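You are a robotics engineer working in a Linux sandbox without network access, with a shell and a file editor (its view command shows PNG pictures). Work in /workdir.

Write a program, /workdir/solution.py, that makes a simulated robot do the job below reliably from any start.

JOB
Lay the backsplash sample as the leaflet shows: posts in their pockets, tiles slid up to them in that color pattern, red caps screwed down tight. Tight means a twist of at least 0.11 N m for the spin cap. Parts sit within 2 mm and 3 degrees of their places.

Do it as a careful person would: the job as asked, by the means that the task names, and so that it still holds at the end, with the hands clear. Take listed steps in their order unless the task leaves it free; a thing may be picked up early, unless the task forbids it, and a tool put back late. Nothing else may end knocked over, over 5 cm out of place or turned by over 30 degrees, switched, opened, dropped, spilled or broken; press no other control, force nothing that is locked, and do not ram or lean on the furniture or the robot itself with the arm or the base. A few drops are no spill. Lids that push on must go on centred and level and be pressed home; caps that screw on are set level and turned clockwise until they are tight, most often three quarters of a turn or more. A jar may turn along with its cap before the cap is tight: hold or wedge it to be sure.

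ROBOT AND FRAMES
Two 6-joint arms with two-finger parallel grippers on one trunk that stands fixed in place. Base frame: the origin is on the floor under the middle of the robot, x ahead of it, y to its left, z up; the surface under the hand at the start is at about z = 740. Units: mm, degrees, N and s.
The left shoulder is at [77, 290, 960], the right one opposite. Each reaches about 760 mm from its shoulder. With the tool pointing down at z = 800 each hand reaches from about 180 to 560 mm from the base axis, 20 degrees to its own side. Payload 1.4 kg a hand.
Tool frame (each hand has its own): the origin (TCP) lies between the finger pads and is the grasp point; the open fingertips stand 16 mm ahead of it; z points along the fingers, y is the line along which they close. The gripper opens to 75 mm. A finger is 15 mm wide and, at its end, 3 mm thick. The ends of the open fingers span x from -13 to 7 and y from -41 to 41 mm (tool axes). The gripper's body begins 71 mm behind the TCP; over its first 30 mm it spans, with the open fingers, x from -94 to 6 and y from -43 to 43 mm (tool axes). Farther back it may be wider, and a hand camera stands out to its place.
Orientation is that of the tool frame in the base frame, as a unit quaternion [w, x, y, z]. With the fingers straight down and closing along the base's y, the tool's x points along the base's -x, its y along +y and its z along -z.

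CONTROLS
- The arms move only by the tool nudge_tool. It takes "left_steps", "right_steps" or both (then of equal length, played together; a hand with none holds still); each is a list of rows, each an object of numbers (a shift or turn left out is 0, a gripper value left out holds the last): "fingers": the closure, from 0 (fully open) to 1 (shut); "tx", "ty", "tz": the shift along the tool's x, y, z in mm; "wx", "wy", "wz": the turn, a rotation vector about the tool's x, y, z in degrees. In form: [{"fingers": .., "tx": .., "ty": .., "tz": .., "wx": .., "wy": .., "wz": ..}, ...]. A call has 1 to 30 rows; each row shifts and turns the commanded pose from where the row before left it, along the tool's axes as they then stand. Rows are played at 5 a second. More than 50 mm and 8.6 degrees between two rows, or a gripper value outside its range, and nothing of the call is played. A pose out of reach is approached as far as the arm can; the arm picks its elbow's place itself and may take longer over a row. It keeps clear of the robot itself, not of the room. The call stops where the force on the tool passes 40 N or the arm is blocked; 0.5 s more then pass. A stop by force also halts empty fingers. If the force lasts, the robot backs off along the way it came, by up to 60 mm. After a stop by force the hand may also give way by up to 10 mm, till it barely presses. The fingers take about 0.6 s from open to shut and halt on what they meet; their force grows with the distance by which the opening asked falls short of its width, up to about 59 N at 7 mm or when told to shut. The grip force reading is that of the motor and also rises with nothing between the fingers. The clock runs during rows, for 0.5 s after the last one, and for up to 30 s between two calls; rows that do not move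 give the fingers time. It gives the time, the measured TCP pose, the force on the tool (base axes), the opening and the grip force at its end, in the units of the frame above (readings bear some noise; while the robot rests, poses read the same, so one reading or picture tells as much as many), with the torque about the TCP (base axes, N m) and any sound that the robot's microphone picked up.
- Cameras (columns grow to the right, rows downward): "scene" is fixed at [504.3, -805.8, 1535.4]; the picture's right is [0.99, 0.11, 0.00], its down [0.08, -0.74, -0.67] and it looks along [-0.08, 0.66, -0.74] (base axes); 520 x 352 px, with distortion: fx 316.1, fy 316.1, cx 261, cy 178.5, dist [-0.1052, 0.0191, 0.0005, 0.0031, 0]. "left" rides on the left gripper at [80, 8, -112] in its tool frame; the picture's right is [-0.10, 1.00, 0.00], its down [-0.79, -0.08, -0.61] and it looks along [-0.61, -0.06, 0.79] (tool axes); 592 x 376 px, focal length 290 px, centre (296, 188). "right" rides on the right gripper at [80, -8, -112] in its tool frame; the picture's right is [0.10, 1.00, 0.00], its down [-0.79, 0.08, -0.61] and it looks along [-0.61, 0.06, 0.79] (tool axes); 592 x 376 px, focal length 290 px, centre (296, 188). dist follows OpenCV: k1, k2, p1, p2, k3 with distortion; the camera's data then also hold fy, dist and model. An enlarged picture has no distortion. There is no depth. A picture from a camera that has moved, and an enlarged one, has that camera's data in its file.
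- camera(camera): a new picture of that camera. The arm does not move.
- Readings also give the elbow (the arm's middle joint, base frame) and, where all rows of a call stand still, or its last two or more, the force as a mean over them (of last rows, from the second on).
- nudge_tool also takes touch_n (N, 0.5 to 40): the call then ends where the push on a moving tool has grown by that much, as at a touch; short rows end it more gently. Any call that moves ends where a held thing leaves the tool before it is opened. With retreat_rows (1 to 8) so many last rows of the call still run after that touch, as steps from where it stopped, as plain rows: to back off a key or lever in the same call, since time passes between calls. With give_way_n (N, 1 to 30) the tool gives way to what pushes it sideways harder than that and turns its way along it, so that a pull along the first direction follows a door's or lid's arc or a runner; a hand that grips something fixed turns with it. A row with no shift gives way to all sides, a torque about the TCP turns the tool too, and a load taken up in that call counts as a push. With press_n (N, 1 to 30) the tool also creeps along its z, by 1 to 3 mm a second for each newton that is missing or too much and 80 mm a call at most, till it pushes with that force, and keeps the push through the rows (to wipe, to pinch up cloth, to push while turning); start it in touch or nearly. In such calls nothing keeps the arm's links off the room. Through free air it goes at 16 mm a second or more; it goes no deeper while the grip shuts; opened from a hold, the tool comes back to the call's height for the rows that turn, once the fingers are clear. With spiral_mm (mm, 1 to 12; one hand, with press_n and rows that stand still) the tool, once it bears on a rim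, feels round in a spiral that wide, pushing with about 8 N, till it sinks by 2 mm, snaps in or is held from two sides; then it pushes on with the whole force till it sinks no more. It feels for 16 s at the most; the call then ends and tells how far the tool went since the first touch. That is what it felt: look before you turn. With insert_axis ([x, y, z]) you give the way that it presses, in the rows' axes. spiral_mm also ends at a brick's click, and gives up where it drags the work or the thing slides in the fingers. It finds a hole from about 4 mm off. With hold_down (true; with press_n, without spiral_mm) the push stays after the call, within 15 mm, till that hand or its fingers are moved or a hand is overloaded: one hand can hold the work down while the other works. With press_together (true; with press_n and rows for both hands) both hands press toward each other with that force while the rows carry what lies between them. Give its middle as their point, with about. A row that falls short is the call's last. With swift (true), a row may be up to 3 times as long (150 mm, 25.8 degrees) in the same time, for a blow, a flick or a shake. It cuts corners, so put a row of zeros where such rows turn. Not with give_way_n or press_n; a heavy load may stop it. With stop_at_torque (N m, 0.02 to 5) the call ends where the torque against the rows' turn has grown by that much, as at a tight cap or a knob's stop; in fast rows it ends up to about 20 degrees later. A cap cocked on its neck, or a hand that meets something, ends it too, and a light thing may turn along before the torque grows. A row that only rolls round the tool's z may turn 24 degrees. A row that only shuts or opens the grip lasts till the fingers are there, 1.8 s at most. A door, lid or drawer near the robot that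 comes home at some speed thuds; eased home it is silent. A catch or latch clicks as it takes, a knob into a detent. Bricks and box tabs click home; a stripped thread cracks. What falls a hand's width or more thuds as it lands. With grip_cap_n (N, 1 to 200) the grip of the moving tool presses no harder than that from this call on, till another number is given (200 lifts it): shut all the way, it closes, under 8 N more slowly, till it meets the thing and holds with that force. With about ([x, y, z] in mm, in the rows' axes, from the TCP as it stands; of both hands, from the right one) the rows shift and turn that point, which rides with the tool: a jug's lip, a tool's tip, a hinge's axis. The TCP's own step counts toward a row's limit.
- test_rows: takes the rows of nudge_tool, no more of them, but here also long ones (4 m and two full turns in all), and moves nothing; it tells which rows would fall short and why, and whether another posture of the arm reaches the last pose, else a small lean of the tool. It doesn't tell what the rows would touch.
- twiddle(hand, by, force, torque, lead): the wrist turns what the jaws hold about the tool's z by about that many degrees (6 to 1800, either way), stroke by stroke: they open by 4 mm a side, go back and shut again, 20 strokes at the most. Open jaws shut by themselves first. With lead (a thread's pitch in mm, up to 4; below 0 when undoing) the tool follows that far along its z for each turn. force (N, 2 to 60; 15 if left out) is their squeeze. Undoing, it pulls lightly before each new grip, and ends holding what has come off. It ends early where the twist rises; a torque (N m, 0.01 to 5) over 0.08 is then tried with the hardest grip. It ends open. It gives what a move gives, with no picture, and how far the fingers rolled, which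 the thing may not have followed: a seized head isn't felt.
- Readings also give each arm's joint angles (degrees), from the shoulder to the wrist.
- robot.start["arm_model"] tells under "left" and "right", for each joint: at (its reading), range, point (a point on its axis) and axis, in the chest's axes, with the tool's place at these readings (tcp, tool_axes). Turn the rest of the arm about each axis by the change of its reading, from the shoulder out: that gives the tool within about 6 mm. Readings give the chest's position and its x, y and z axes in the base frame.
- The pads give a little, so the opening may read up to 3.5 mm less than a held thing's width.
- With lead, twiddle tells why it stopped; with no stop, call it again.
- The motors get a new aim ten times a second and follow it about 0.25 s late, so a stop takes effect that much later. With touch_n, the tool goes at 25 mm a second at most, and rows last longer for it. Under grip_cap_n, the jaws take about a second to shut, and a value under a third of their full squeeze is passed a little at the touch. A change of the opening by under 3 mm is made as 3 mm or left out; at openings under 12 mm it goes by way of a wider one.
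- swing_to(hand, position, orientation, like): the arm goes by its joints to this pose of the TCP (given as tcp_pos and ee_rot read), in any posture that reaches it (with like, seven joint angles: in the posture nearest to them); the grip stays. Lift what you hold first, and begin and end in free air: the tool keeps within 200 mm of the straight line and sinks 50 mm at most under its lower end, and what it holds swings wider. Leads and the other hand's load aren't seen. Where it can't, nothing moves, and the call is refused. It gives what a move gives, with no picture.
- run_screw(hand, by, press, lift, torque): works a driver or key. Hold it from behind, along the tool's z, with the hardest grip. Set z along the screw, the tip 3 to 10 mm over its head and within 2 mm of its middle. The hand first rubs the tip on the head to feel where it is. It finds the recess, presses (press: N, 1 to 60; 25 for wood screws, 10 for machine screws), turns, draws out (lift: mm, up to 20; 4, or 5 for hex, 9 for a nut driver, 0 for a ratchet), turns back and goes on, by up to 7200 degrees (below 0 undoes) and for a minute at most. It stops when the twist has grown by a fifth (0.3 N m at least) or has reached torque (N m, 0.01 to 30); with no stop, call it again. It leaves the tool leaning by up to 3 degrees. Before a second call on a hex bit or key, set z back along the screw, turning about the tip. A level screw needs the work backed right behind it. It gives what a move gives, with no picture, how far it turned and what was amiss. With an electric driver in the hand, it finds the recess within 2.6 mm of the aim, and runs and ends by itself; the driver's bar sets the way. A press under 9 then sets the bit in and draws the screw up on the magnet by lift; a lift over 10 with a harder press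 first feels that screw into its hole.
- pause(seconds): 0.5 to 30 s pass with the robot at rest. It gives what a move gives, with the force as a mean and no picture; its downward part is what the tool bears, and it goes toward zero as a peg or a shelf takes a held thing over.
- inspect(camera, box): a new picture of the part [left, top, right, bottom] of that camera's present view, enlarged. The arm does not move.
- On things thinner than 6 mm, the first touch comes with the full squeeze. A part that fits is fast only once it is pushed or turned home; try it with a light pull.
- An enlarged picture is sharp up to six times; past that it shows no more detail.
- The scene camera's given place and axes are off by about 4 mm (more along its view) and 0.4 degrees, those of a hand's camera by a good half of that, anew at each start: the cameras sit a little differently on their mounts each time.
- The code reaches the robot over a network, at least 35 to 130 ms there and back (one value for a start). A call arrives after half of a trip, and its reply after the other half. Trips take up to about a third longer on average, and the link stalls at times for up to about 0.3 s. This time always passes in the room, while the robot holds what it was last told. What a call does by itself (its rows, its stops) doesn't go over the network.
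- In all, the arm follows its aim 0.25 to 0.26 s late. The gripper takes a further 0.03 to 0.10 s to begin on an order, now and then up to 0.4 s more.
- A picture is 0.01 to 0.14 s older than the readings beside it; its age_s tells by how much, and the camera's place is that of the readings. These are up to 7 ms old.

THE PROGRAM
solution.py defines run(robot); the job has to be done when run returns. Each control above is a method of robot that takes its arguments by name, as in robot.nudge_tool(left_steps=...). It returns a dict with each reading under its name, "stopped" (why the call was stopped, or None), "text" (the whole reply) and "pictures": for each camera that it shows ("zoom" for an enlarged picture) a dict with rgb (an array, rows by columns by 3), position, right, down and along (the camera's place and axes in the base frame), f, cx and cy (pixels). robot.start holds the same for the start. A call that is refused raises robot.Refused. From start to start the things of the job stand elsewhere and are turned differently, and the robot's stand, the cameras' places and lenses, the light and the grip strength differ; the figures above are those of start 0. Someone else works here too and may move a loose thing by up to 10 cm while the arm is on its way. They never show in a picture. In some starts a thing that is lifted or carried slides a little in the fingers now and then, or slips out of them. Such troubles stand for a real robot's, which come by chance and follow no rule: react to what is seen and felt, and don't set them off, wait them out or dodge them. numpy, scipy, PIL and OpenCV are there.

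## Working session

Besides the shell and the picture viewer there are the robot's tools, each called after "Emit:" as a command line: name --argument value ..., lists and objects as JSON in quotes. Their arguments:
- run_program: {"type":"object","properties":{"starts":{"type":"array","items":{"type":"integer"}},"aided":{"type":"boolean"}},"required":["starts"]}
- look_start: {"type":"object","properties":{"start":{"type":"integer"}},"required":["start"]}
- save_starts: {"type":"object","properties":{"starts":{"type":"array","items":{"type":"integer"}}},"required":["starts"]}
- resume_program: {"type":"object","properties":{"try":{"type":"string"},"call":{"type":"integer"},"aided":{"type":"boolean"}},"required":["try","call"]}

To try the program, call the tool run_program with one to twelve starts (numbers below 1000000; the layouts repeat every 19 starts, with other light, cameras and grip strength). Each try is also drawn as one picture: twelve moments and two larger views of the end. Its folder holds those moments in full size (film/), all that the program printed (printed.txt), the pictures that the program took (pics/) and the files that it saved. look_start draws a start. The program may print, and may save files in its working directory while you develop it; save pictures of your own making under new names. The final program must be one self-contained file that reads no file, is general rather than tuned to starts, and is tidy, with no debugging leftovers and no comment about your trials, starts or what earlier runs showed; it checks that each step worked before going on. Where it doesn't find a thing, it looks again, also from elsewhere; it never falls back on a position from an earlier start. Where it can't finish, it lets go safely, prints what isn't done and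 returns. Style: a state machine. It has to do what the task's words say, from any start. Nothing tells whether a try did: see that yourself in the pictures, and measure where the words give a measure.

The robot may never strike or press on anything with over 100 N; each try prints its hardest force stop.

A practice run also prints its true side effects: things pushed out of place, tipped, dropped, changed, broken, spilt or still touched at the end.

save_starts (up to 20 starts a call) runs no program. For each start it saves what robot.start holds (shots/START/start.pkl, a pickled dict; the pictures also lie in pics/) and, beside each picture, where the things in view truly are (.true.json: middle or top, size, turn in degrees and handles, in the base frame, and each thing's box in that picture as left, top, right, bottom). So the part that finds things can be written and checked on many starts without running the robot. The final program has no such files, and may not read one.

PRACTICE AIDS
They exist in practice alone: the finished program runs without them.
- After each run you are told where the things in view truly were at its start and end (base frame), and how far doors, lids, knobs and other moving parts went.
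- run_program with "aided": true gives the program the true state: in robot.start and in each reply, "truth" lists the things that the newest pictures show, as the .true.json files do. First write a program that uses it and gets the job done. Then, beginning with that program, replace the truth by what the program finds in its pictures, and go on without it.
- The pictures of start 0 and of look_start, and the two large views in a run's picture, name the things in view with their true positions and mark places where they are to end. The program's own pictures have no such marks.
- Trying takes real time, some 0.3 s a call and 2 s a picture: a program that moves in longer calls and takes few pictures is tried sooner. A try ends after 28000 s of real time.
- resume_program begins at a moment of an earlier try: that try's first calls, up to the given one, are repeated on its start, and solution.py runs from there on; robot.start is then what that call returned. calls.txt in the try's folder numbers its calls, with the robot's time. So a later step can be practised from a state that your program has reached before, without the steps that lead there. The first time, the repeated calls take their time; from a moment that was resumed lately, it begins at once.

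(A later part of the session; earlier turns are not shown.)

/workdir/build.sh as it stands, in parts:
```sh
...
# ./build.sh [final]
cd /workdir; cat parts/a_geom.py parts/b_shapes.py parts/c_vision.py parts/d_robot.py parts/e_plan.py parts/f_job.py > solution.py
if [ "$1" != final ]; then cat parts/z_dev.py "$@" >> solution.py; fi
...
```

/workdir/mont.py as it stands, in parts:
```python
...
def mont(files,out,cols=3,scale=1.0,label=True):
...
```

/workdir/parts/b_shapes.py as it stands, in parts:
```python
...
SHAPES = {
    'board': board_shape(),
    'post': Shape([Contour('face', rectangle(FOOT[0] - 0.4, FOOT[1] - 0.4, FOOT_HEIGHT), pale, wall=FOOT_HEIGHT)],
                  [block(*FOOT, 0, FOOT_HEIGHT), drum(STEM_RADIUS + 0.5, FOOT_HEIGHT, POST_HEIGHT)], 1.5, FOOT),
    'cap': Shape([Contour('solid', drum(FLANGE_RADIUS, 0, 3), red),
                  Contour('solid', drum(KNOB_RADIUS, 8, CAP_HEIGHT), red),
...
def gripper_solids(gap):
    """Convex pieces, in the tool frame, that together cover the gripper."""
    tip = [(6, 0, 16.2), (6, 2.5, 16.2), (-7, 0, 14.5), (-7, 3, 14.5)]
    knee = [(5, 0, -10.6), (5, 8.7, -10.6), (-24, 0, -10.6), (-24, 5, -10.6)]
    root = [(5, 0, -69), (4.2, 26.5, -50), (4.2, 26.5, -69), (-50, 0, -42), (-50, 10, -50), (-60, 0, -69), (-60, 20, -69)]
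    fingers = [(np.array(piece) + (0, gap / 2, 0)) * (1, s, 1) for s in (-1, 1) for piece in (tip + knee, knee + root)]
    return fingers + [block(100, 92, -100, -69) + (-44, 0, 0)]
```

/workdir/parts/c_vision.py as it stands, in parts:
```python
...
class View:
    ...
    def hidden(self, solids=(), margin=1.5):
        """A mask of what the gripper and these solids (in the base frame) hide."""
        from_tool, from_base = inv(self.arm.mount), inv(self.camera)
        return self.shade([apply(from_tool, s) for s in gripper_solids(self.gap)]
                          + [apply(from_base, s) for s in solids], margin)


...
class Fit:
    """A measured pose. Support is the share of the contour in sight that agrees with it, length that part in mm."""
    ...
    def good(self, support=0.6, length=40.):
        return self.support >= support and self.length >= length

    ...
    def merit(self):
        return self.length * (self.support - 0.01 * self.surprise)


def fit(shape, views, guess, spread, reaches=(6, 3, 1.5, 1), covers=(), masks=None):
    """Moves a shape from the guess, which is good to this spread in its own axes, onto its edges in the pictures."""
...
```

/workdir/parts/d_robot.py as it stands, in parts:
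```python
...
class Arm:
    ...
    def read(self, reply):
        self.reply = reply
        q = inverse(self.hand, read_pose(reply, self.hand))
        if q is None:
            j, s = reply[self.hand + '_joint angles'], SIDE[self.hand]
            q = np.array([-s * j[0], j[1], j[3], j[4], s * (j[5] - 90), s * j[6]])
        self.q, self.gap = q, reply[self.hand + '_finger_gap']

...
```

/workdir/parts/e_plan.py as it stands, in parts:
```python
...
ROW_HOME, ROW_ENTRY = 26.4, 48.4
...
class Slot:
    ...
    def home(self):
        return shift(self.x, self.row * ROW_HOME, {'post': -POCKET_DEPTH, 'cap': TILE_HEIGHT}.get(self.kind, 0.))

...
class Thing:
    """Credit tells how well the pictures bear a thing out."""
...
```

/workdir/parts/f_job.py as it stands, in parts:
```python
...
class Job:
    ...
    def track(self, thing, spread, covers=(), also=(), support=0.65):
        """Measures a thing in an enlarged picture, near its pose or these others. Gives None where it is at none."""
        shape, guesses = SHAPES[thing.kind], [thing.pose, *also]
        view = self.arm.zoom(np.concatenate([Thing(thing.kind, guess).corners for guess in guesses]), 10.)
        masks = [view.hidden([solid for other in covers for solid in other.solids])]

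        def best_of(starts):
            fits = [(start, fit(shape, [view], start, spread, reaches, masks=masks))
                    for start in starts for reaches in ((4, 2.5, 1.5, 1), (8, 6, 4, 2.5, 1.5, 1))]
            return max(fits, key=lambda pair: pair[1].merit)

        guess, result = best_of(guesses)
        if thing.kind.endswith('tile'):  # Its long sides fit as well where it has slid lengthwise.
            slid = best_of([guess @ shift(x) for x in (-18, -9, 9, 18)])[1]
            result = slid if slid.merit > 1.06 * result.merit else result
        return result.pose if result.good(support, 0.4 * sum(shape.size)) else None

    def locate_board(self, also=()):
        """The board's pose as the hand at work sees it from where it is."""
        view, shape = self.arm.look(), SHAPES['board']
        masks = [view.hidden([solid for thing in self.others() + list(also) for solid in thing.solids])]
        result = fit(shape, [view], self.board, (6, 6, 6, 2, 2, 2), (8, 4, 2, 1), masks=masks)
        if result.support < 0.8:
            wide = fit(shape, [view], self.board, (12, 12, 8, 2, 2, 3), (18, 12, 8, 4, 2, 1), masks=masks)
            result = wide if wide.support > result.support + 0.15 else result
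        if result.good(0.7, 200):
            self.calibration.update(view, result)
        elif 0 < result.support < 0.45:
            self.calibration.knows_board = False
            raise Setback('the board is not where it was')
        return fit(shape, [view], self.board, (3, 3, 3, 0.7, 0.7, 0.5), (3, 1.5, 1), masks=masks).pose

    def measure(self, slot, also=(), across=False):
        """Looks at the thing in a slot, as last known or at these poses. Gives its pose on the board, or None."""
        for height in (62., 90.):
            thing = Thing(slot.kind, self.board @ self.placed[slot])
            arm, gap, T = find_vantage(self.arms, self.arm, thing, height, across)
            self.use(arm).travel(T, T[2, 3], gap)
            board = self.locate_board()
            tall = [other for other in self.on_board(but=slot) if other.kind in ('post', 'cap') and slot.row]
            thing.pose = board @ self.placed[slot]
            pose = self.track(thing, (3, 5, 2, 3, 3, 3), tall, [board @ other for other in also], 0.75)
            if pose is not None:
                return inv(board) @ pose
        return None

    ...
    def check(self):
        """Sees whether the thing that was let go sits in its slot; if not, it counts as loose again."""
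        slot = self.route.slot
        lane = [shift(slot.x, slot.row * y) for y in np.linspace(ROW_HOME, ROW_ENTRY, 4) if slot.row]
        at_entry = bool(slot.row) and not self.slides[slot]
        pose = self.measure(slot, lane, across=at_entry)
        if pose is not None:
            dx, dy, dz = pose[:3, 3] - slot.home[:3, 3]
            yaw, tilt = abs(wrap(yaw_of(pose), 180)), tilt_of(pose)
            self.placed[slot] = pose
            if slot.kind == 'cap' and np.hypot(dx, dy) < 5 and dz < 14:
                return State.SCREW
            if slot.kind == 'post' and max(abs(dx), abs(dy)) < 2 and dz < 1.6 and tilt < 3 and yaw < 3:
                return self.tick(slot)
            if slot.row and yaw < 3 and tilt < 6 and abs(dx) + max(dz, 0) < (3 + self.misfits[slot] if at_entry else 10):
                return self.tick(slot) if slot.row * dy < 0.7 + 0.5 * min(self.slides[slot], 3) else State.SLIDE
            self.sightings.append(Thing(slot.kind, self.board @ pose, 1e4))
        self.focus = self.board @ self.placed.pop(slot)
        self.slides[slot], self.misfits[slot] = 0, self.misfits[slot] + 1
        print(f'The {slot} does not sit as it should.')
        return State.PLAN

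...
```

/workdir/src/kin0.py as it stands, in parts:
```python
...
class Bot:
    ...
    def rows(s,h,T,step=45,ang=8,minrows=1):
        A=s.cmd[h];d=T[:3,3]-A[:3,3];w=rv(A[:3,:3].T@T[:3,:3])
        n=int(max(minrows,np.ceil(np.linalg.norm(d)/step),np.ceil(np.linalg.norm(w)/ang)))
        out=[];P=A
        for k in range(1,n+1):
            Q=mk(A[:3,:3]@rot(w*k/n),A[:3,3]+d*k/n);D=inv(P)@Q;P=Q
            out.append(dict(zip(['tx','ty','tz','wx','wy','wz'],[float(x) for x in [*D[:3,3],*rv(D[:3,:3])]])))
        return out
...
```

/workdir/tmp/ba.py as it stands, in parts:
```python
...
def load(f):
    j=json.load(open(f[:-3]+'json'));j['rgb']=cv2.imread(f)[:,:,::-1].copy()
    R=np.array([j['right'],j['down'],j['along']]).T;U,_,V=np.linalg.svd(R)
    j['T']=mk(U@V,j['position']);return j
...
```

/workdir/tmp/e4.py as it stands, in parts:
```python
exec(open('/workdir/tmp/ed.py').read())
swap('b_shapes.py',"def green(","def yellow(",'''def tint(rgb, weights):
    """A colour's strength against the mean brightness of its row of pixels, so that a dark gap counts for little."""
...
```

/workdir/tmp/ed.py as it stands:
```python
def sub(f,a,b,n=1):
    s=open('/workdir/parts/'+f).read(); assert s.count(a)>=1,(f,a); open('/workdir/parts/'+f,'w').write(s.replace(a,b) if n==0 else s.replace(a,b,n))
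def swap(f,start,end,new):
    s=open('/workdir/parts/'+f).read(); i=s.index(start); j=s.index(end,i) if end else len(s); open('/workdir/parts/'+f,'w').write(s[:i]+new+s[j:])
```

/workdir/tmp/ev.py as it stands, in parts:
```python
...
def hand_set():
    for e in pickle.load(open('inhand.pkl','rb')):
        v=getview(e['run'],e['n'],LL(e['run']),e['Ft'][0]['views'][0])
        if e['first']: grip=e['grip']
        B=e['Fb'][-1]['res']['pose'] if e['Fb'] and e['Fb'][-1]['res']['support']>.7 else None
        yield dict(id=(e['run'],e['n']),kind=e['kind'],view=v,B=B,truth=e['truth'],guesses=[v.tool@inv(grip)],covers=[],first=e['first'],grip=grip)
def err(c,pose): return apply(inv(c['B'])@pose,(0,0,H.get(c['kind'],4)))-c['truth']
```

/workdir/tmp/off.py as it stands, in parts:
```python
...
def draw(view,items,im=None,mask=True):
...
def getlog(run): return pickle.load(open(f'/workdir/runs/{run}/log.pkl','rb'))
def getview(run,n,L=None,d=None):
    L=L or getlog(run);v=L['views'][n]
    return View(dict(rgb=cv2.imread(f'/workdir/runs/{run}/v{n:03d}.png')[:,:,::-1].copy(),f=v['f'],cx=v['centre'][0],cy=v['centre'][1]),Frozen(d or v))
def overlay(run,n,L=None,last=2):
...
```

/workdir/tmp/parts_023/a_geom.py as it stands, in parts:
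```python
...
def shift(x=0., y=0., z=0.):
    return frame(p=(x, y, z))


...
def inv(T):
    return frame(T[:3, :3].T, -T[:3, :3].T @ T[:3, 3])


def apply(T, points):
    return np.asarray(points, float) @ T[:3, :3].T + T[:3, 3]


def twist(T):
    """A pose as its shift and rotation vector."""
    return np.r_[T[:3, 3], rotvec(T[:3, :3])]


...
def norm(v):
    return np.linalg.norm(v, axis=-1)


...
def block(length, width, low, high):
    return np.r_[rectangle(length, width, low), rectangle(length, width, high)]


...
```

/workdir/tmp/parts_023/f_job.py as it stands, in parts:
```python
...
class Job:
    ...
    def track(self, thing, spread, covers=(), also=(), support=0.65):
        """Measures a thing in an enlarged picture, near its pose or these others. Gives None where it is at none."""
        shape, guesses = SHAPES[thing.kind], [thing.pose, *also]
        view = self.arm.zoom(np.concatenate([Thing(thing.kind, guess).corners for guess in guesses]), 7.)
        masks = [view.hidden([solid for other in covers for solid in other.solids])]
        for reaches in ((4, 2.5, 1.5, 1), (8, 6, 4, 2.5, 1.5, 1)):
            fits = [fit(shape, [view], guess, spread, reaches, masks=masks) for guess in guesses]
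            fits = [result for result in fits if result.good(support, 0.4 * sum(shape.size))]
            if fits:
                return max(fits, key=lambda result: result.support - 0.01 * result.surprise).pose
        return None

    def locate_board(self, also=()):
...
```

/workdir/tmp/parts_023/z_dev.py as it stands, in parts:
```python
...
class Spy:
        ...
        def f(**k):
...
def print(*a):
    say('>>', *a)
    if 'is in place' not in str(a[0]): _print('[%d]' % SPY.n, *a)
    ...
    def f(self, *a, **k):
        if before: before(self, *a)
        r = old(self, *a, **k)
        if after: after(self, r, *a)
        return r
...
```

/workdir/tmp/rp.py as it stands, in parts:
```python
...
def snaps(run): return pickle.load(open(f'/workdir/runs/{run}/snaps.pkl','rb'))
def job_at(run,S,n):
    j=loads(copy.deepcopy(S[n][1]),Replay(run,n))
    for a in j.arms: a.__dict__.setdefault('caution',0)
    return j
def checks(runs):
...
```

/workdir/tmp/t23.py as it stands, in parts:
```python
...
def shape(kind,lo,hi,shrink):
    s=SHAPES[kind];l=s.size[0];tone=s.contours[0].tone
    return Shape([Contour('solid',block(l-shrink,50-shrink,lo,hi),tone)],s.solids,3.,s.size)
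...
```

View /workdir/tmp/m.png

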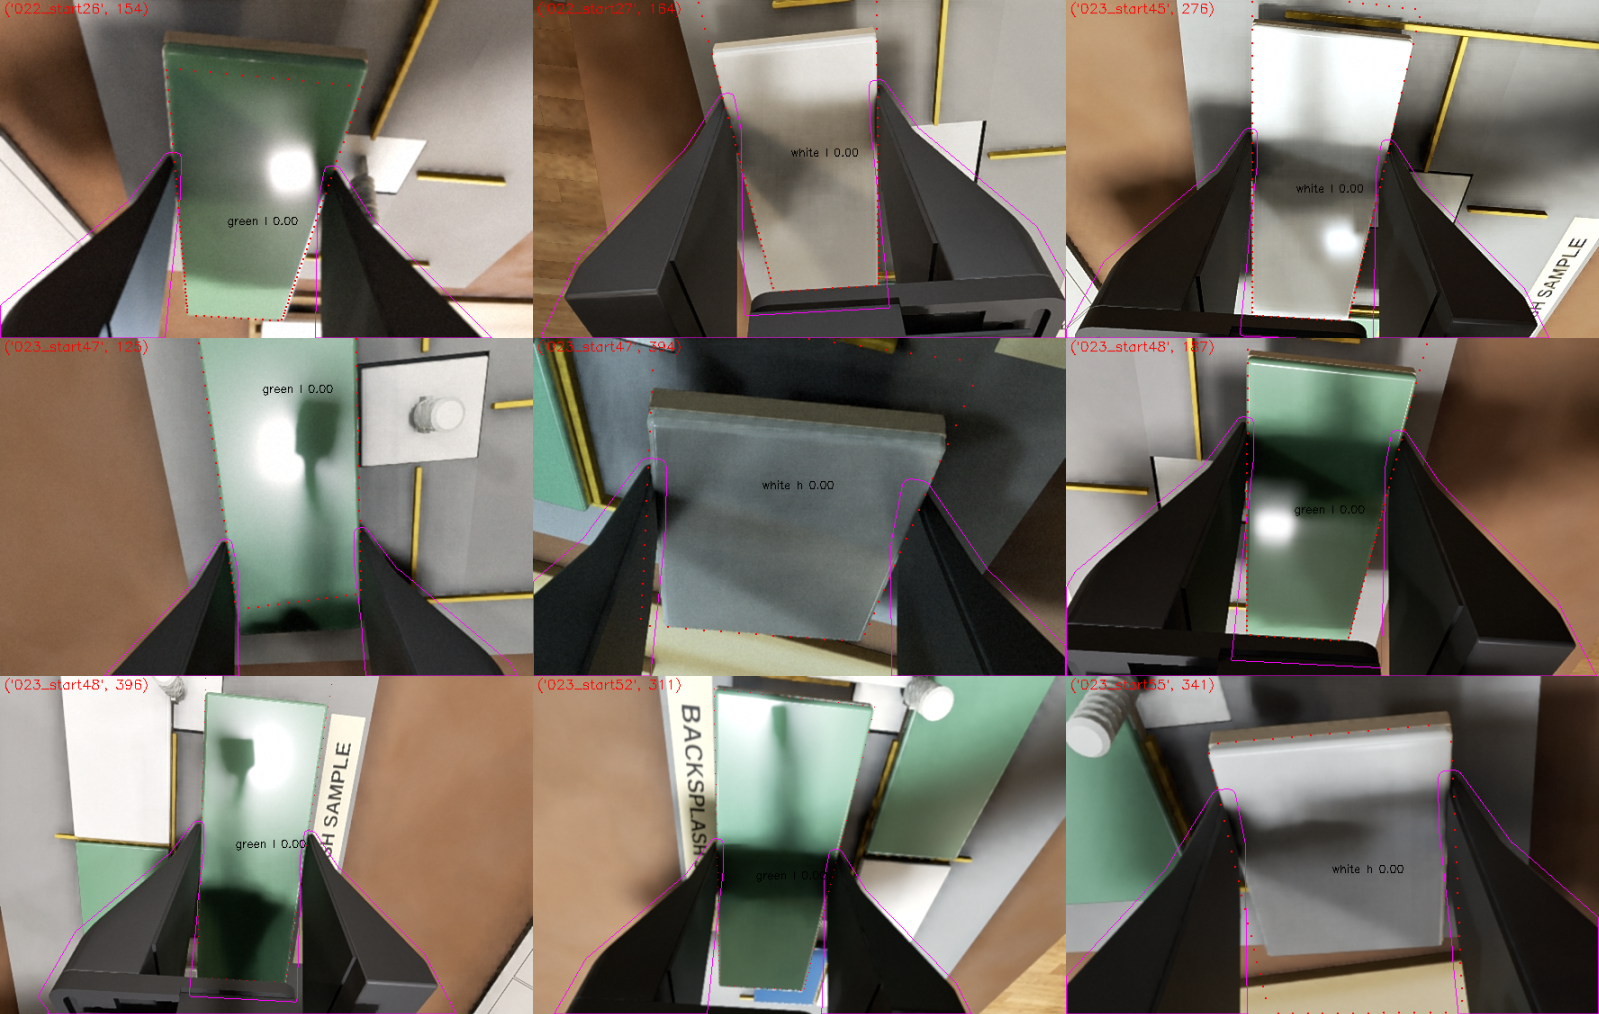

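```bash
cd /workdir; python3 - <<'EOF'
exec(open('/workdir/tmp/ed.py').read())
sub('b_shapes.py','block(100, 92, -100, -69)','block(100, 92, -100, -65)')
EOF
cd tmp; cat > t40.py <<'EOF'
from ev import *
out=[];rows=[]
for c in hand_set():
    if not c['kind'].endswith('tile') or c['B'] is None: continue
    v=c['view'];m=[v.hidden()];g=c['guesses'][0];sp=(4,2,3,.6,3,1.5)
    def best(starts): return max([fit(SHAPES[c['kind']],[v],s,sp,r,masks=m) for s in starts for r in((4,2.5,1.5,1),(8,6,4,2.5,1.5,1))],key=lambda f:f.merit)
    a=best([g]);b=best([g@shift(x) for x in(-18,-9,9,18)])
    ea,eb=err(c,a.pose),err(c,b.pose);rows.append((c['kind'],ea))
    if abs(ea[0])>4 or abs(ea[2])>4 or (b.merit>a.merit and abs(eb[0]-ea[0])>3): print(c['id'],c['kind'][:7],'a %.2f %d'%(a.support,a.length),ea,'b %.2f %d'%(b.support,b.length),eb)
    if c['id'] in [('023_start52',311),('023_start48',187),('023_start55',341),('023_start47',394)]: out.append(draw(v,[(c['kind'],a)]))
for k in set(r[0] for r in rows): a=np.array([r[1] for r in rows if r[0]==k]);print(k,np.sqrt((a**2).mean(0)))
mont(out,'m.png',2,1.3)
EOF
python3 t40.py
```

```text
('017_start10', 237) white l a 0.68 213 [ 3.37 -0.32 -0.98] b 0.88 276 [-2.31 -0.37 -1.35]
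('017_start10', 243) white l a 0.76 240 [ 3.71 -0.09 -0.38] b 0.93 294 [-2.11 -0.13 -0.83]
('017_start10', 249) white l a 0.73 231 [ 3.7  -0.52 -0.19] b 0.90 285 [-2.19 -0.62 -0.67]
('017_start17', 222) white l a 0.99 312 [ 5.1  -1.38 -0.86] b 0.99 309 [ 5.22 -1.36 -0.74]
('017_start4', 102) green l a 1.00 318 [4.23 2.62 0.73] b 1.00 318 [4.33 2.62 0.64]
('017_start4', 366) white h a 1.00 156 [ 2.98 -0.39 -0.15] b 1.00 162 [-0.24 -0.6  -0.67]
('022_start20', 176) white l a 0.83 210 [ 1.18  0.96 -0.19] b 0.85 216 [17.69  0.91  0.75]
('022_start24', 202) white l a 0.92 219 [ 2.39 -0.86 -0.01] b 0.91 225 [ 7.37 -0.87  0.08]
('022_start26', 154) green l a 0.80 261 [ 0.61 -1.01 -0.62] b 0.87 279 [-6.18 -0.81 -1.4 ]
('022_start26', 162) green l a 0.82 267 [ 0.29 -0.88 -0.67] b 0.85 276 [-6.   -0.75 -1.34]
('022_start26', 166) green l a 0.85 276 [ 0.04 -1.06 -1.44] b 0.86 282 [-5.66 -0.89 -2.18]
('022_start26', 199) green l a 0.65 213 [-0.59 -0.99 -1.44] b 0.73 240 [-4.63 -0.91 -1.99]
('022_start26', 206) green l a 0.60 198 [-1.2 -0.4 -1.9] b 0.79 261 [-5.21 -0.39 -2.34]
('022_start26', 212) green l a 0.90 297 [-0.01 -0.53 -1.36] b 0.92 303 [-3.09 -0.42 -1.59]
('022_start26', 296) white l a 0.77 246 [-0.3   0.13 -1.36] b 0.87 240 [8.65 0.61 1.2 ]
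('022_start26', 302) white l a 0.79 255 [ 0.32 -0.76 -1.48] b 0.88 243 [ 9.23 -0.3   1.16]
('022_start30', 128) white l a 0.75 231 [ 1.49 -3.68  0.57] b 0.81 252 [ 7.37 -3.68 -0.87]
('022_start32', 214) white l a 0.86 276 [-4.47  0.09  1.01] b 0.92 294 [-0.13 -0.21  0.21]
('022_start32', 219) white l a 0.86 273 [-4.16 -0.58  0.37] b 0.95 309 [-0.09 -0.67 -0.25]
('022_start32', 230) white l a 0.83 264 [-4.32  0.43 -0.16] b 0.93 297 [ 1.36  0.2  -0.95]
('023_start45', 161) green l a 0.88 276 [ 1.27  0.19 -0.58] b 0.92 288 [-1.84  0.27 -0.96]
('023_start45', 168) green l a 0.88 276 [-0.04 -0.77 -0.41] b 0.94 294 [-3.08 -0.67 -0.84]
('023_start45', 172) green l a 0.88 276 [ 0.34 -0.83 -0.57] b 0.94 294 [-2.68 -0.75 -0.98]
('023_start45', 270) white l a 0.91 231 [-0.03 -0.16  0.23] b 0.88 273 [ 7.09 -0.18  0.65]
('023_start47', 118) green l a 0.81 138 [1.01 1.39 0.15] b 0.95 171 [-6.06  1.44  0.76]
('023_start47', 125) green l a 0.79 135 [ 1.08 -0.14  0.33] b 0.88 153 [14.53 -0.14 -0.59]
('023_start47', 132) green l a 0.82 141 [ 1.86 -0.28  0.48] b 0.89 153 [10.87 -0.31 -0.07]
('023_start47', 137) green l a 0.81 138 [ 1.22 -0.89  0.43] b 0.89 153 [ 8.74 -0.96  0.16]
('023_start47', 334) white h a 0.73 108 [3.52 0.17 4.2 ] b 0.89 144 [ 2.77 -0.78 -0.25]
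('023_start47', 339) white h a 0.67 99 [2.59 0.68 4.63] b 0.88 132 [6.42 0.28 1.24]
('023_start47', 347) white h a 0.94 141 [6.85 0.74 1.7 ] b 0.76 117 [13.9   1.15  3.26]
('023_start47', 389) white h a 0.75 90 [0.58 0.94 4.39] b 0.88 129 [7.91 0.43 1.16]
('023_start47', 394) white h a 0.73 90 [0.7  0.54 4.6 ] b 0.82 108 [17.37  0.1   1.69]
('023_start47', 479) green l a 0.76 237 [ 0.29 -1.73  1.53] b 0.80 255 [-7.38 -1.54  0.53]
('023_start52', 121) green l a 0.92 291 [ 0.83  0.97 -2.14] b 0.93 294 [ 5.96  0.88 -1.51]
('023_start52', 311) green l a 0.71 216 [ 9.63  0.8  -0.44] b 0.71 216 [ 9.62  0.79 -0.43]
('023_start52', 317) green l a 0.83 255 [ 7.26  0.8  -0.88] b 0.83 255 [ 7.24  0.8  -0.87]
('023_start52', 321) green l a 0.83 255 [ 7.07  0.5  -0.89] b 0.84 258 [ 7.05  0.49 -0.88]
('023_start52', 363) green l a 0.89 240 [-1.12  0.04 -1.8 ] b 0.83 264 [-6.3   0.03 -1.84]
('023_start53', 163) white l a 0.81 252 [-2.52 -0.86 -2.13] b 0.85 264 [ 0.74 -0.69 -1.07]
('023_start53', 206) blue ha a 0.96 156 [-0.1   0.42 -1.77] b 0.96 159 [ 3.23  0.64 -2.25]
('023_start53', 211) blue ha a 0.95 156 [ 0.29  0.56 -1.68] b 0.98 162 [ 3.48  0.79 -2.38]
('023_start53', 215) blue ha a 0.98 159 [ 0.28 -0.14 -1.73] b 1.00 165 [ 3.43  0.07 -2.37]
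('023_start53', 247) blue ha a 0.98 156 [ 0.14 -0.01 -1.43] b 0.98 159 [ 3.64  0.17 -1.98]
('023_start53', 269) blue ha a 0.96 162 [ 0.26  0.01 -1.12] b 0.98 168 [ 3.7   0.23 -1.69]
('023_start53', 275) blue ha a 0.98 159 [ 0.84 -0.14 -1.57] b 0.96 165 [ 4.24  0.01 -2.17]
('023_start55', 341) white h a 0.82 111 [ 0.74 -1.99 11.05] b 0.75 108 [-3.11 -2.44  8.06]
('023_start55', 347) white h a 0.90 129 [-0.12 -2.39  6.67] b 0.88 126 [-0.83 -2.28  6.02]
('023_start55', 352) white h a 0.94 132 [ 1.08 -0.92  5.69] b 0.89 126 [ 0.7  -0.84  5.43]
('023_start55', 356) white h a 0.96 135 [ 0.78 -1.1   5.61] b 0.96 135 [ 0.5  -1.06  5.39]
('023_start55', 362) white h a 0.94 135 [ 3.19 -0.56  6.18] b 0.94 132 [ 1.23 -0.42  5.59]
white long tile [1.82 0.88 0.73]
blue half tile [0.89 0.99 1.7 ]
white half tile [1.64 0.81 2.52]
green long tile [1.58 0.85 0.96]
```

View /workdir/tmp/m.png

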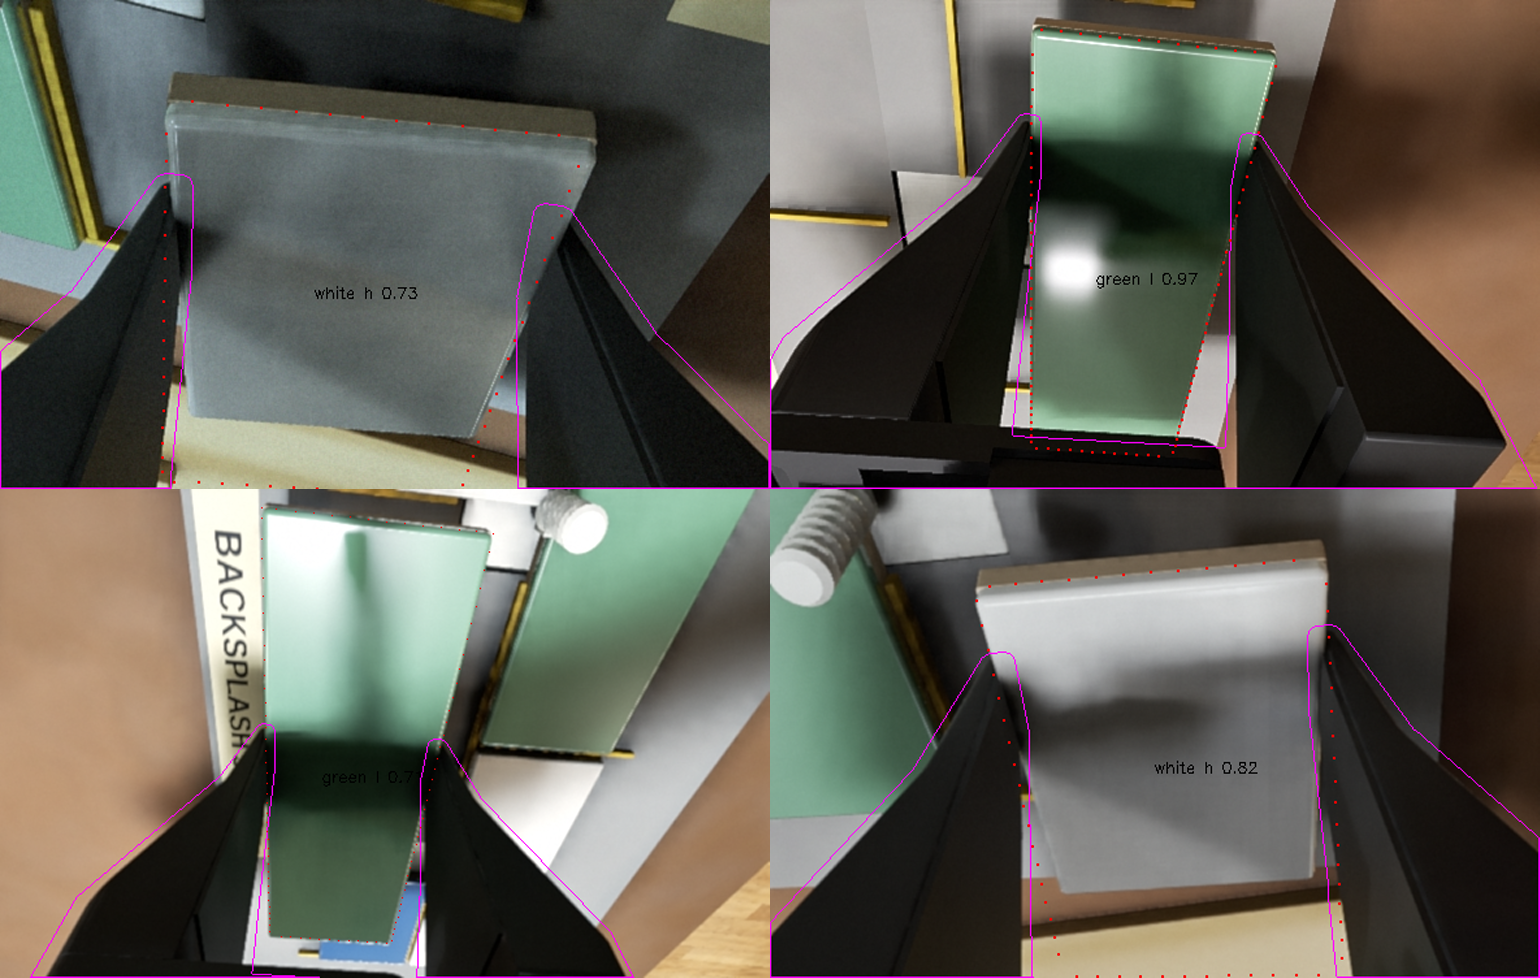

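```bash
cd /workdir/tmp; cat > t41.py <<'EOF'
from ev import *
out=[]
for c in hand_set():
    if c['id'] not in [('023_start55',341),('023_start47',394),('023_start47',339),('023_start55',352),('022_start26',206),('023_start52',311)]: continue
    v=c['view'];m=[v.hidden()];g=c['guesses'][0];sp=(4,2,3,.6,3,1.5)
    print(c['id'],'guess err',err(c,g))
    for r in((2,1.5,1),(4,2.5,1.5,1),(8,6,4,2.5,1.5,1)):
        a=fit(SHAPES[c['kind']],[v],g,sp,r,masks=m);print('  %.2f %d %.1f'%(a.support,a.length,a.surprise),err(c,a.pose),twist(inv(g)@a.pose))
    out.append(draw(v,[(c['kind'],Fit(g,0,0,0))]))
out+=[overlay('023_start52',n) for n in (312,318,334)]
mont(out,'m.png',3,.9)
EOF
python3 t41.py;  awk -F'[][ ]' '$2>=295 && $2<=335' ../runs/023_start52/log.txt | cut -c1-170
```

```text
('022_start26', 206) guess err [5.44 3.75 2.13]
  0.48 144 1.5 [9.85 2.83 4.12] [-4.35  1.09  2.18 -0.22  1.17  0.1 ]
  0.60 198 3.0 [-1.21 -0.4  -1.9 ] [ 6.33  3.73 -4.82 -0.47  0.33  0.29]
  0.60 198 3.0 [-1.2 -0.4 -1.9] [ 6.32  3.73 -4.81 -0.47  0.33  0.29]
('023_start47', 339) guess err [2.72 0.49 3.58]
  0.73 108 0.9 [2.6  0.68 4.55] [ 0.35 -0.41  0.9  -0.31 -1.64 -0.63]
  0.67 99 1.0 [2.59 0.68 4.63] [ 0.37 -0.42  0.97 -0.28 -1.76 -0.65]
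  0.64 84 3.8 [-0.98  0.99  5.41] [  4.61  -0.82   1.33  -0.42 -10.44  -0.36]
('023_start47', 394) guess err [ 3.69 -0.37  4.64]
  0.67 84 1.2 [1.35 0.34 4.85] [ 2.49 -0.63 -0.51 -0.29 -2.39 -0.57]
  0.73 90 1.4 [0.7  0.54 4.6 ] [ 3.1  -0.72 -0.94 -0.25 -2.85 -0.52]
  0.72 87 1.5 [0.54 0.57 4.54] [ 3.24 -0.72 -1.03 -0.24 -2.96 -0.5 ]
('023_start52', 311) guess err [ 9.82  1.61 -1.86]
  0.71 216 0.8 [ 9.63  0.8  -0.45] [-0.18 -0.81  1.42 -0.06  1.13  0.61]
  0.71 216 0.8 [ 9.63  0.8  -0.44] [-0.18 -0.81  1.43 -0.05  1.12  0.61]
  0.68 204 2.2 [9.82 1.38 3.44] [ 0.48 -0.2   5.29  0.06 -2.93  1.2 ]
('023_start55', 341) guess err [ 0.56 -1.83  5.88]
  0.65 93 0.7 [ 0.82 -1.85  5.3 ] [-0.41 -0.   -0.55 -0.28  1.42  0.08]
  0.67 96 1.5 [ 1.09 -1.56  4.35] [-0.9  -0.32 -1.46 -0.42  3.36 -0.43]
  0.82 111 3.4 [ 0.74 -1.99 11.05] [ 0.91  0.24  5.21  0.12 -8.63  0.3 ]
('023_start55', 352) guess err [ 2.21 -0.7   5.28]
  0.94 135 0.7 [ 2.63 -1.    5.96] [-0.19  0.42  0.73  0.33 -0.48  0.48]
  0.94 132 0.5 [ 1.08 -0.92  5.69] [1.17 0.18 0.09 0.15 0.54 0.2 ]
  0.94 132 0.5 [ 1.06 -0.92  5.69] [1.18 0.18 0.08 0.16 0.52 0.21]
[297 407s]  board [ 0.7 -0.2  0.6 -0.2 -0.1  0.1] s0.95 l168
[298 407s]  track white h [ 0.3  0.  -0.5  0.2  1.  -0.1] s1.00 l186 s1.00 l186 s0.31 l63 s0.25 l48
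[298 407s]  MEASURE front left white half tile [ 0.3  0.  -0.5  0.2  1.  -0.1]
[298 407s] >> The front left white half tile is in place.
[298 407s] route front middle green long tile from [ 487.2 -350.3  757.5] cost 0.00 right grip [-10.8   0.   17.7] pitch 0 
[298 407s] APPROACH right
[302 417s] GRASP right
[304 419s]  track green l [ 0.4 -0.3 -1.2  0.2  0.4 -0. ] s0.89 l345
[307 424s] PUT right
[311 435s]  track green l [-0.1 -0.7  1.6 -0.5  1.6  0.7] s0.75 l234
[312 435s]  board [-1.2  0.5 -0.8  0.4 -0.1  0. ] s0.98 l176
[317 440s]  track green l [ 0.1 -0.8 -0.5 -0.8  0.1 -0.7] s0.73 l225
[318 440s]  board [-0.7 -0.8 -1.   0.3 -0.  -0.3] s0.92 l136
[321 442s]  track green l [-0.1  0.   0.2  0.   0.1  0. ] s0.73 l228
[322 442s]  board [-0.3 -0.7 -0.2 -0.  -0.1 -0.2] s0.82 l124
[326 450s] CHECK right
[329 454s]  board [ 1.6  0.7 -0.7  0.1 -0.2 -0.2] s0.83 l248
[330 454s]  track green l None s0.73 l273 s0.46 l141 s0.12 l42 s0.73 l273 s0.74 l276 s0.46 l141 s0.12 l39 s0.74 l276
[333 458s]  board [ 2.   1.2 -0.7  0.1 -0.2  0.1] s1.00 l284
[334 458s]  track green l [-0.8 -4.5  0.4 -1.3  3.3  0.3] s0.78 l306 s0.36 l99 s0.12 l39 s0.78 l306
[334 458s]  MEASURE front middle green long tile [ -0.8 -26.5   0.4  -1.3   3.3   0.3]
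[334 458s] SLIDE right
[334 458s]  shove right 0.00 tilt 0.00
```

View /workdir/tmp/m.png

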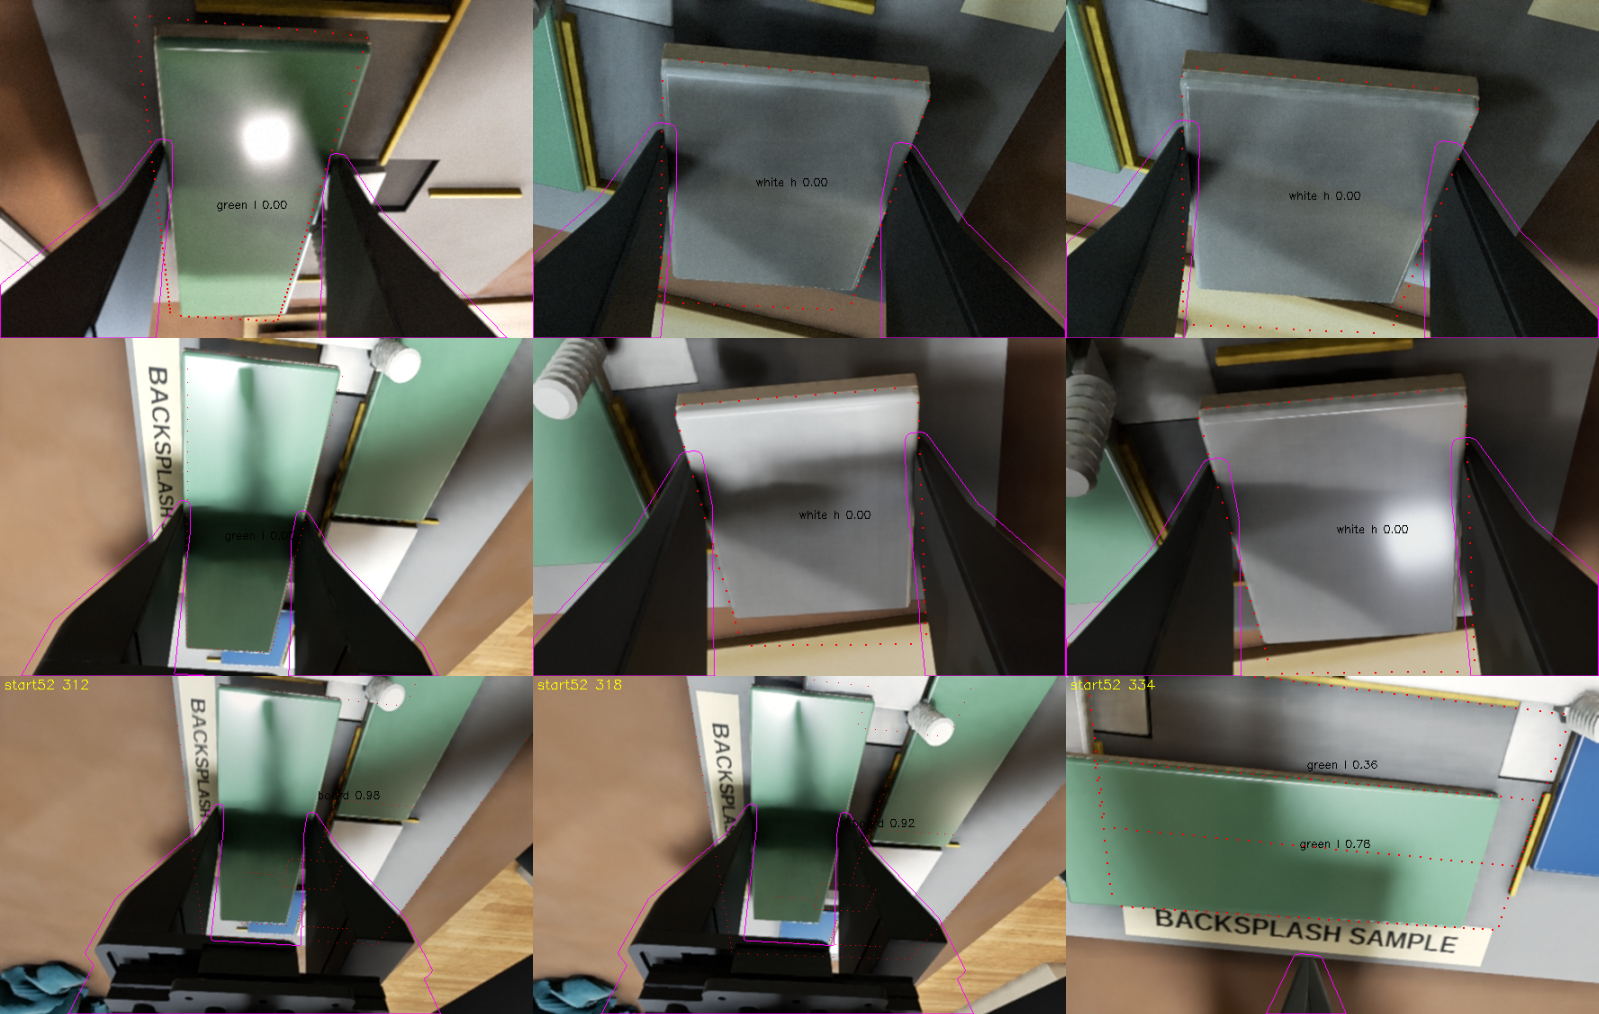

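```bash
cd /workdir/tmp; cat > t42.py <<'EOF'
from ev import *
res={}
for c in hand_set():
    if c['first'] and c['B'] is not None and c['id'][0][:3]!='017':
        e=err(c,c['guesses'][0]);res.setdefault(c['kind'],[]).append('%s/%d:%.1f'%(c['id'][0][9:],c['id'][1],e[2]))
for k,a in res.items(): print(k,' '.join(a))
EOF
python3 t42.py; cd ..; grep -B8 -h 'has left the hand' runs/02[23]*/log.txt | grep -E 'track|left the|route' | cut -c1-150
```

```text
post 20/38:2.2 20/71:-0.8 22/31:0.8 24/35:1.6 24/65:0.5 26/32:-0.4 26/62:1.2 26/99:0.2 27/32:3.6 27/58:-0.7 30/31:1.0 30/56:-0.3 32/32:0.3 32/57:-1.3 32/82:0.7 32/123:0.4 33/34:1.4 39/38:1.5 39/76:1.3 41/34:2.9 41/68:0.6 41/93:1.4 41/120:-1.1 45/72:-0.2 45/102:-1.3 47/33:0.9 47/73:1.1 48/32:-0.0 48/94:-0.3 52/33:-1.1 52/64:2.4 52/88:-0.3 53/31:3.6 53/64:1.6 55/32:-0.3 55/61:-0.4
green long tile 20/97:-1.2 20/304:1.8 24/94:-0.4 24/120:0.9 24/278:-1.5 26/129:0.0 26/154:1.4 26/199:3.0 26/212:-0.8 26/462:0.9 27/82:0.8 27/107:0.2 27/317:-0.5 30/83:-2.0 30/337:0.7 30/435:1.8 30/460:1.2 30/543:2.2 30/569:2.6 32/151:0.7 32/174:1.3 32/384:0.3 32/435:0.7 32/463:0.9 32/489:1.8 32/514:2.4 32/547:1.4 32/572:1.6 32/604:2.4 32/631:1.3 32/658:1.2 32/684:1.8 32/710:1.5 32/735:1.9 32/769:1.9 39/103:-0.5 39/418:3.7 41/148:0.3 41/461:-1.4 45/128:-0.3 45/161:-0.9 45/395:0.1 47/112:-0.9 47/118:0.4 47/479:1.7 48/155:-1.9 48/187:0.1 48/396:1.2 52/115:1.4 52/311:-1.9 52/359:0.3 53/120:-0.9 53/386:0.9 55/122:-0.4 55/134:0.7 55/146:-0.3 55/418:0.9
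white long tile 20/136:1.3 20/176:0.8 24/190:-0.9 24/234:-0.4 26/265:1.7 26/291:-0.1 27/164:0.2 30/128:-0.8 30/159:-0.8 32/214:0.1 32/251:-0.4 39/145:-0.3 39/170:2.9 41/324:-0.7 45/222:-0.8 45/270:-0.5 47/196:-1.1 47/225:0.8 48/261:-0.8 52/163:1.1 53/158:0.5 55/197:0.0 55/227:-1.1
blue half tile 20/217:-1.4 26/337:0.3 27/224:-2.0 30/201:-1.3 32/291:-1.4 39/211:-1.1 41/367:-3.3 45/312:-0.4 47/286:-1.8 52/206:-1.5 52/229:-2.9 53/206:-4.3 53/236:-2.3 53/269:-1.8 53/298:-2.3 55/271:-1.8
white half tile 20/257:-1.7 26/389:0.2 26/421:0.4 27/265:-2.6 30/284:-0.3 32/342:-0.6 39/376:-1.0 41/407:-1.4 45/354:0.4 47/328:-0.9 47/334:4.2 47/371:-1.7 47/383:4.9 47/416:-2.2 48/315:-1.3 52/271:-3.3 53/336:0.2 55/312:0.0 55/334:-1.4 55/341:5.9
cap 20/363:1.0 27/368:1.7 27/485:2.0 39/490:1.9 39/594:0.1 41/513:1.6 41/618:2.6 45/438:2.3 45/554:2.5 45/580:2.0 47/522:1.4 47/635:0.8 52/405:0.8 52/512:4.5 55/475:2.7 55/644:1.5
[166 233s] route rear left green long tile from [ 375.9 -245.1  757.3] cost 1.00 right grip [-45.8   0.   17.7] pitch 0 
[171 238s]  track green l [ 0.1 -0.7 -1.1  0.6 -0.2  0.2] s0.78 l303
[175 244s] !! nudge_tool {'stopped in row 2 (right hand)': 'the held thing left the tool; the commanded pose is now the measured one'} stopped in row 
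[175 244s] >> Setback in PUT: the right arm was stopped: stopped in row 2 (right hand): the held thing left the tool; the commanded pose is now the me
[176 245s] >> The green long tile has left the hand.
[239 312s] route rear right white long tile from [566.9 139.4 750.9] cost 8.93 left grip [-28.1   0.   18.8] pitch -18 ASIDE
[247 327s]  track white l [-1.  -1.3 -4.  -0.7  0.6  0.3] s1.00 l393
[250 333s] !! nudge_tool {'stopped in row 6 (left hand)': 'the held thing left the tool; the commanded pose is now the measured one'} stopped in row 6
[250 333s] >> Setback in PUT: the left arm was stopped: stopped in row 6 (left hand): the held thing left the tool; the commanded pose is now the meas
[251 334s] >> The white long tile has left the hand.
[194 258s] route rear right white long tile from [565.1 145.8 753.9] cost 8.77 left grip [-10.1   0.   18.8] pitch -18 ASIDE
[201 273s]  track white l [-0.1  0.6 -0.5 -0.  -0.5 -0.1] s0.93 l342
[206 282s] !! nudge_tool {'stopped in row 5 (left hand)': 'the held thing left the tool; the commanded pose is now the measured one'} stopped in row 5
[206 282s] >> Setback in PUT: the left arm was stopped: stopped in row 5 (left hand): the held thing left the tool; the commanded pose is now the meas
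[207 283s] >> The white long tile has left the hand.
[233 317s] route rear right white long tile from [446.4 -22.  754. ] cost 0.51 right grip [-28.8   0.   17.7] pitch 0 
[240 332s]  track white l [ 0.3 -0.3 -1.   0.1 -0.2 -0. ] s1.00 l384
[244 338s] !! nudge_tool {'stopped in row 5 (right hand)': 'the held thing left the tool; the commanded pose is now the measured one'} stopped in row 
[244 338s] >> Setback in PUT: the right arm was stopped: stopped in row 5 (right hand): the held thing left the tool; the commanded pose is now the me
[245 339s] >> The white long tile has left the hand.
```

```bash
cd /workdir; cat > tmp/e5.py <<'EOF'
exec(open('/workdir/tmp/ed.py').read())
swap('f_job.py','''
        def best_of(starts):''','    def locate_board(','''        fits = [fit(shape, [view], guess, spread, reaches, masks=masks)
                for guess in guesses for reaches in ((4, 2.5, 1.5, 1), (8, 6, 4, 2.5, 1.5, 1))]
        fits = [result for result in fits if result.good(support, 0.4 * sum(shape.size))]
        return max(fits, key=lambda result: result.merit).pose if fits else None

''')
sub('f_job.py',"for guess in guesses]), 10.)","for guess in guesses]), 8.)")
sub('c_vision.py',"(self.support - 0.01 * self.surprise)","(self.support - 0.012 * self.surprise ** 2)")
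sub('f_job.py',"""        lane = [shift(slot.x, slot.row * y) for y in np.linspace(ROW_HOME, ROW_ENTRY, 4) if slot.row]
        at_entry = bool(slot.row) and not self.slides[slot]
""","""        at_entry = bool(slot.row) and not self.slides[slot]
        lane = [shift(slot.x, slot.row * y) for y in np.linspace(ROW_HOME, ROW_ENTRY, 4) if slot.row]
        lane += [shift(x) @ self.placed[slot] for x in (-16, -8, 8, 16) if at_entry]
""")
sub('f_job.py',"abs(dx) + max(dz, 0) < (3 + self.misfits[slot] if at_entry else 10)","abs(dx) + max(dz, 0) < (3 + self.misfits[slot] if at_entry else 7)")
sub('f_job.py',"pose = self.track(thing, (3, 5, 2, 3, 3, 3), tall,","pose = self.track(thing, (3, 4, 2, 3, 3, 3), tall,")
EOF
python3 tmp/e5.py; ./build.sh; cd tmp; cat > t43.py <<'EOF'
from rp import *
res={}
T={(e['run'],e['n']):e['truth'][0] for e in pickle.load(open('meas.pkl','rb'))}
for run in sorted(os.listdir('/workdir/runs')):
    if run[:3] not in ('022','023'): continue
    L=getlog(run);S=snaps(run)
    for _,_,n,k in checks([run]):
        j=job_at(run,S,n);slot=j.route.slot
        if (run,k+1) not in T or slot not in j.placed: continue
        Fb=[f for f in L['fits'] if f['kind']=='board' and f['views'][0]['n']==k][-1];B=Fb['res']['pose']
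        Ft=[f for f in L['fits'] if f['views'][0]['n']==k+1];v=getview(run,k+1,L,Ft[0]['views'][0])
        j.arm.zoom=lambda *a:v
        tall=[Thing('post',B@shift(x,0,-3.5)) for x in(-76.4,76.4) if slot.row]
        entry=bool(slot.row) and not j.slides[slot]
        lane=[shift(slot.x,slot.row*y) for y in np.linspace(26.4,48.4,4) if slot.row]+[shift(x)@j.placed[slot] for x in(-16,-8,8,16) if entry]
        p=j.track(Thing(slot.kind,B@j.placed[slot]),(3,4,2,3,3,3),tall,[B@l for l in lane],.75)
        t=T[run,k+1]
        if p is None: print('none',run,k+1,slot,t);continue
        e=apply(inv(B)@p,(0,0,{'post':17.75,'cap':14.5}.get(slot.kind,4)))-slot.home[:3,3]-t
        if norm(e)>3: print('off',run,k+1,slot,entry,e,t)
        else: res.setdefault((slot.kind,entry),[]).append(e)
for k,a in sorted(res.items()): a=np.array(a);print(k,len(a),np.sqrt((a**2).mean(0)),a.mean(0))
EOF
time python3 t43.py
```

```text
off 022_start24 291 rear left green long tile False [ 4.99 19.86  2.92] [-0.08  0.27  4.  ]
off 022_start32 503 front middle green long tile False [3.19 0.58 0.7 ] [ -0.5  -23.76   4.  ]
off 022_start32 618 front middle green long tile False [3.81 0.99 0.74] [ -0.5  -23.76   4.  ]
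off 022_start32 673 front middle green long tile False [2.69 1.39 1.38] [ -0.36 -25.75   4.  ]
off 022_start32 698 front middle green long tile False [2.76 1.47 1.01] [ -0.5  -23.76   4.  ]
off 022_start32 786 front middle green long tile False [3.01 1.46 0.93] [ -0.43 -24.75   4.  ]
off 023_start41 527 right cap False [ 0.03 -2.12  2.36] [ 0.7   0.95 23.  ]
off 023_start52 348 front middle green long tile False [11.92  0.85 -1.26] [-14.5   -1.88   8.  ]
off 023_start53 178 rear right white long tile True [-0.61 -4.62 -0.37] [ 0.42 24.4   4.  ]
('blue half tile', False) 23 [0.62 0.86 1.23] [-0.27  0.42 -1.21]
('blue half tile', True) 15 [0.61 0.84 1.41] [-0.4  -0.09 -1.14]
('cap', False) 14 [0.5  0.67 1.42] [-0.05 -0.07  1.33]
('green long tile', False) 58 [0.8  0.69 0.63] [ 0.41  0.29 -0.23]
('green long tile', True) 27 [0.49 0.66 0.71] [-0.13  0.1  -0.62]
('post', False) 34 [0.52 0.71 0.43] [-0.05  0.02  0.1 ]
('white half tile', False) 13 [0.55 0.69 0.49] [ 0.22  0.07 -0.3 ]
('white half tile', True) 15 [0.52 0.95 1.18] [-0.19  0.43 -0.93]
('white long tile', False) 15 [0.57 0.53 0.37] [ 0.    0.25 -0.2 ]
('white long tile', True) 14 [0.4  0.58 0.56] [-0.09 -0.13 -0.21]
real	0m57.937s
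user	0m56.834s
sys	0m0.571s
```

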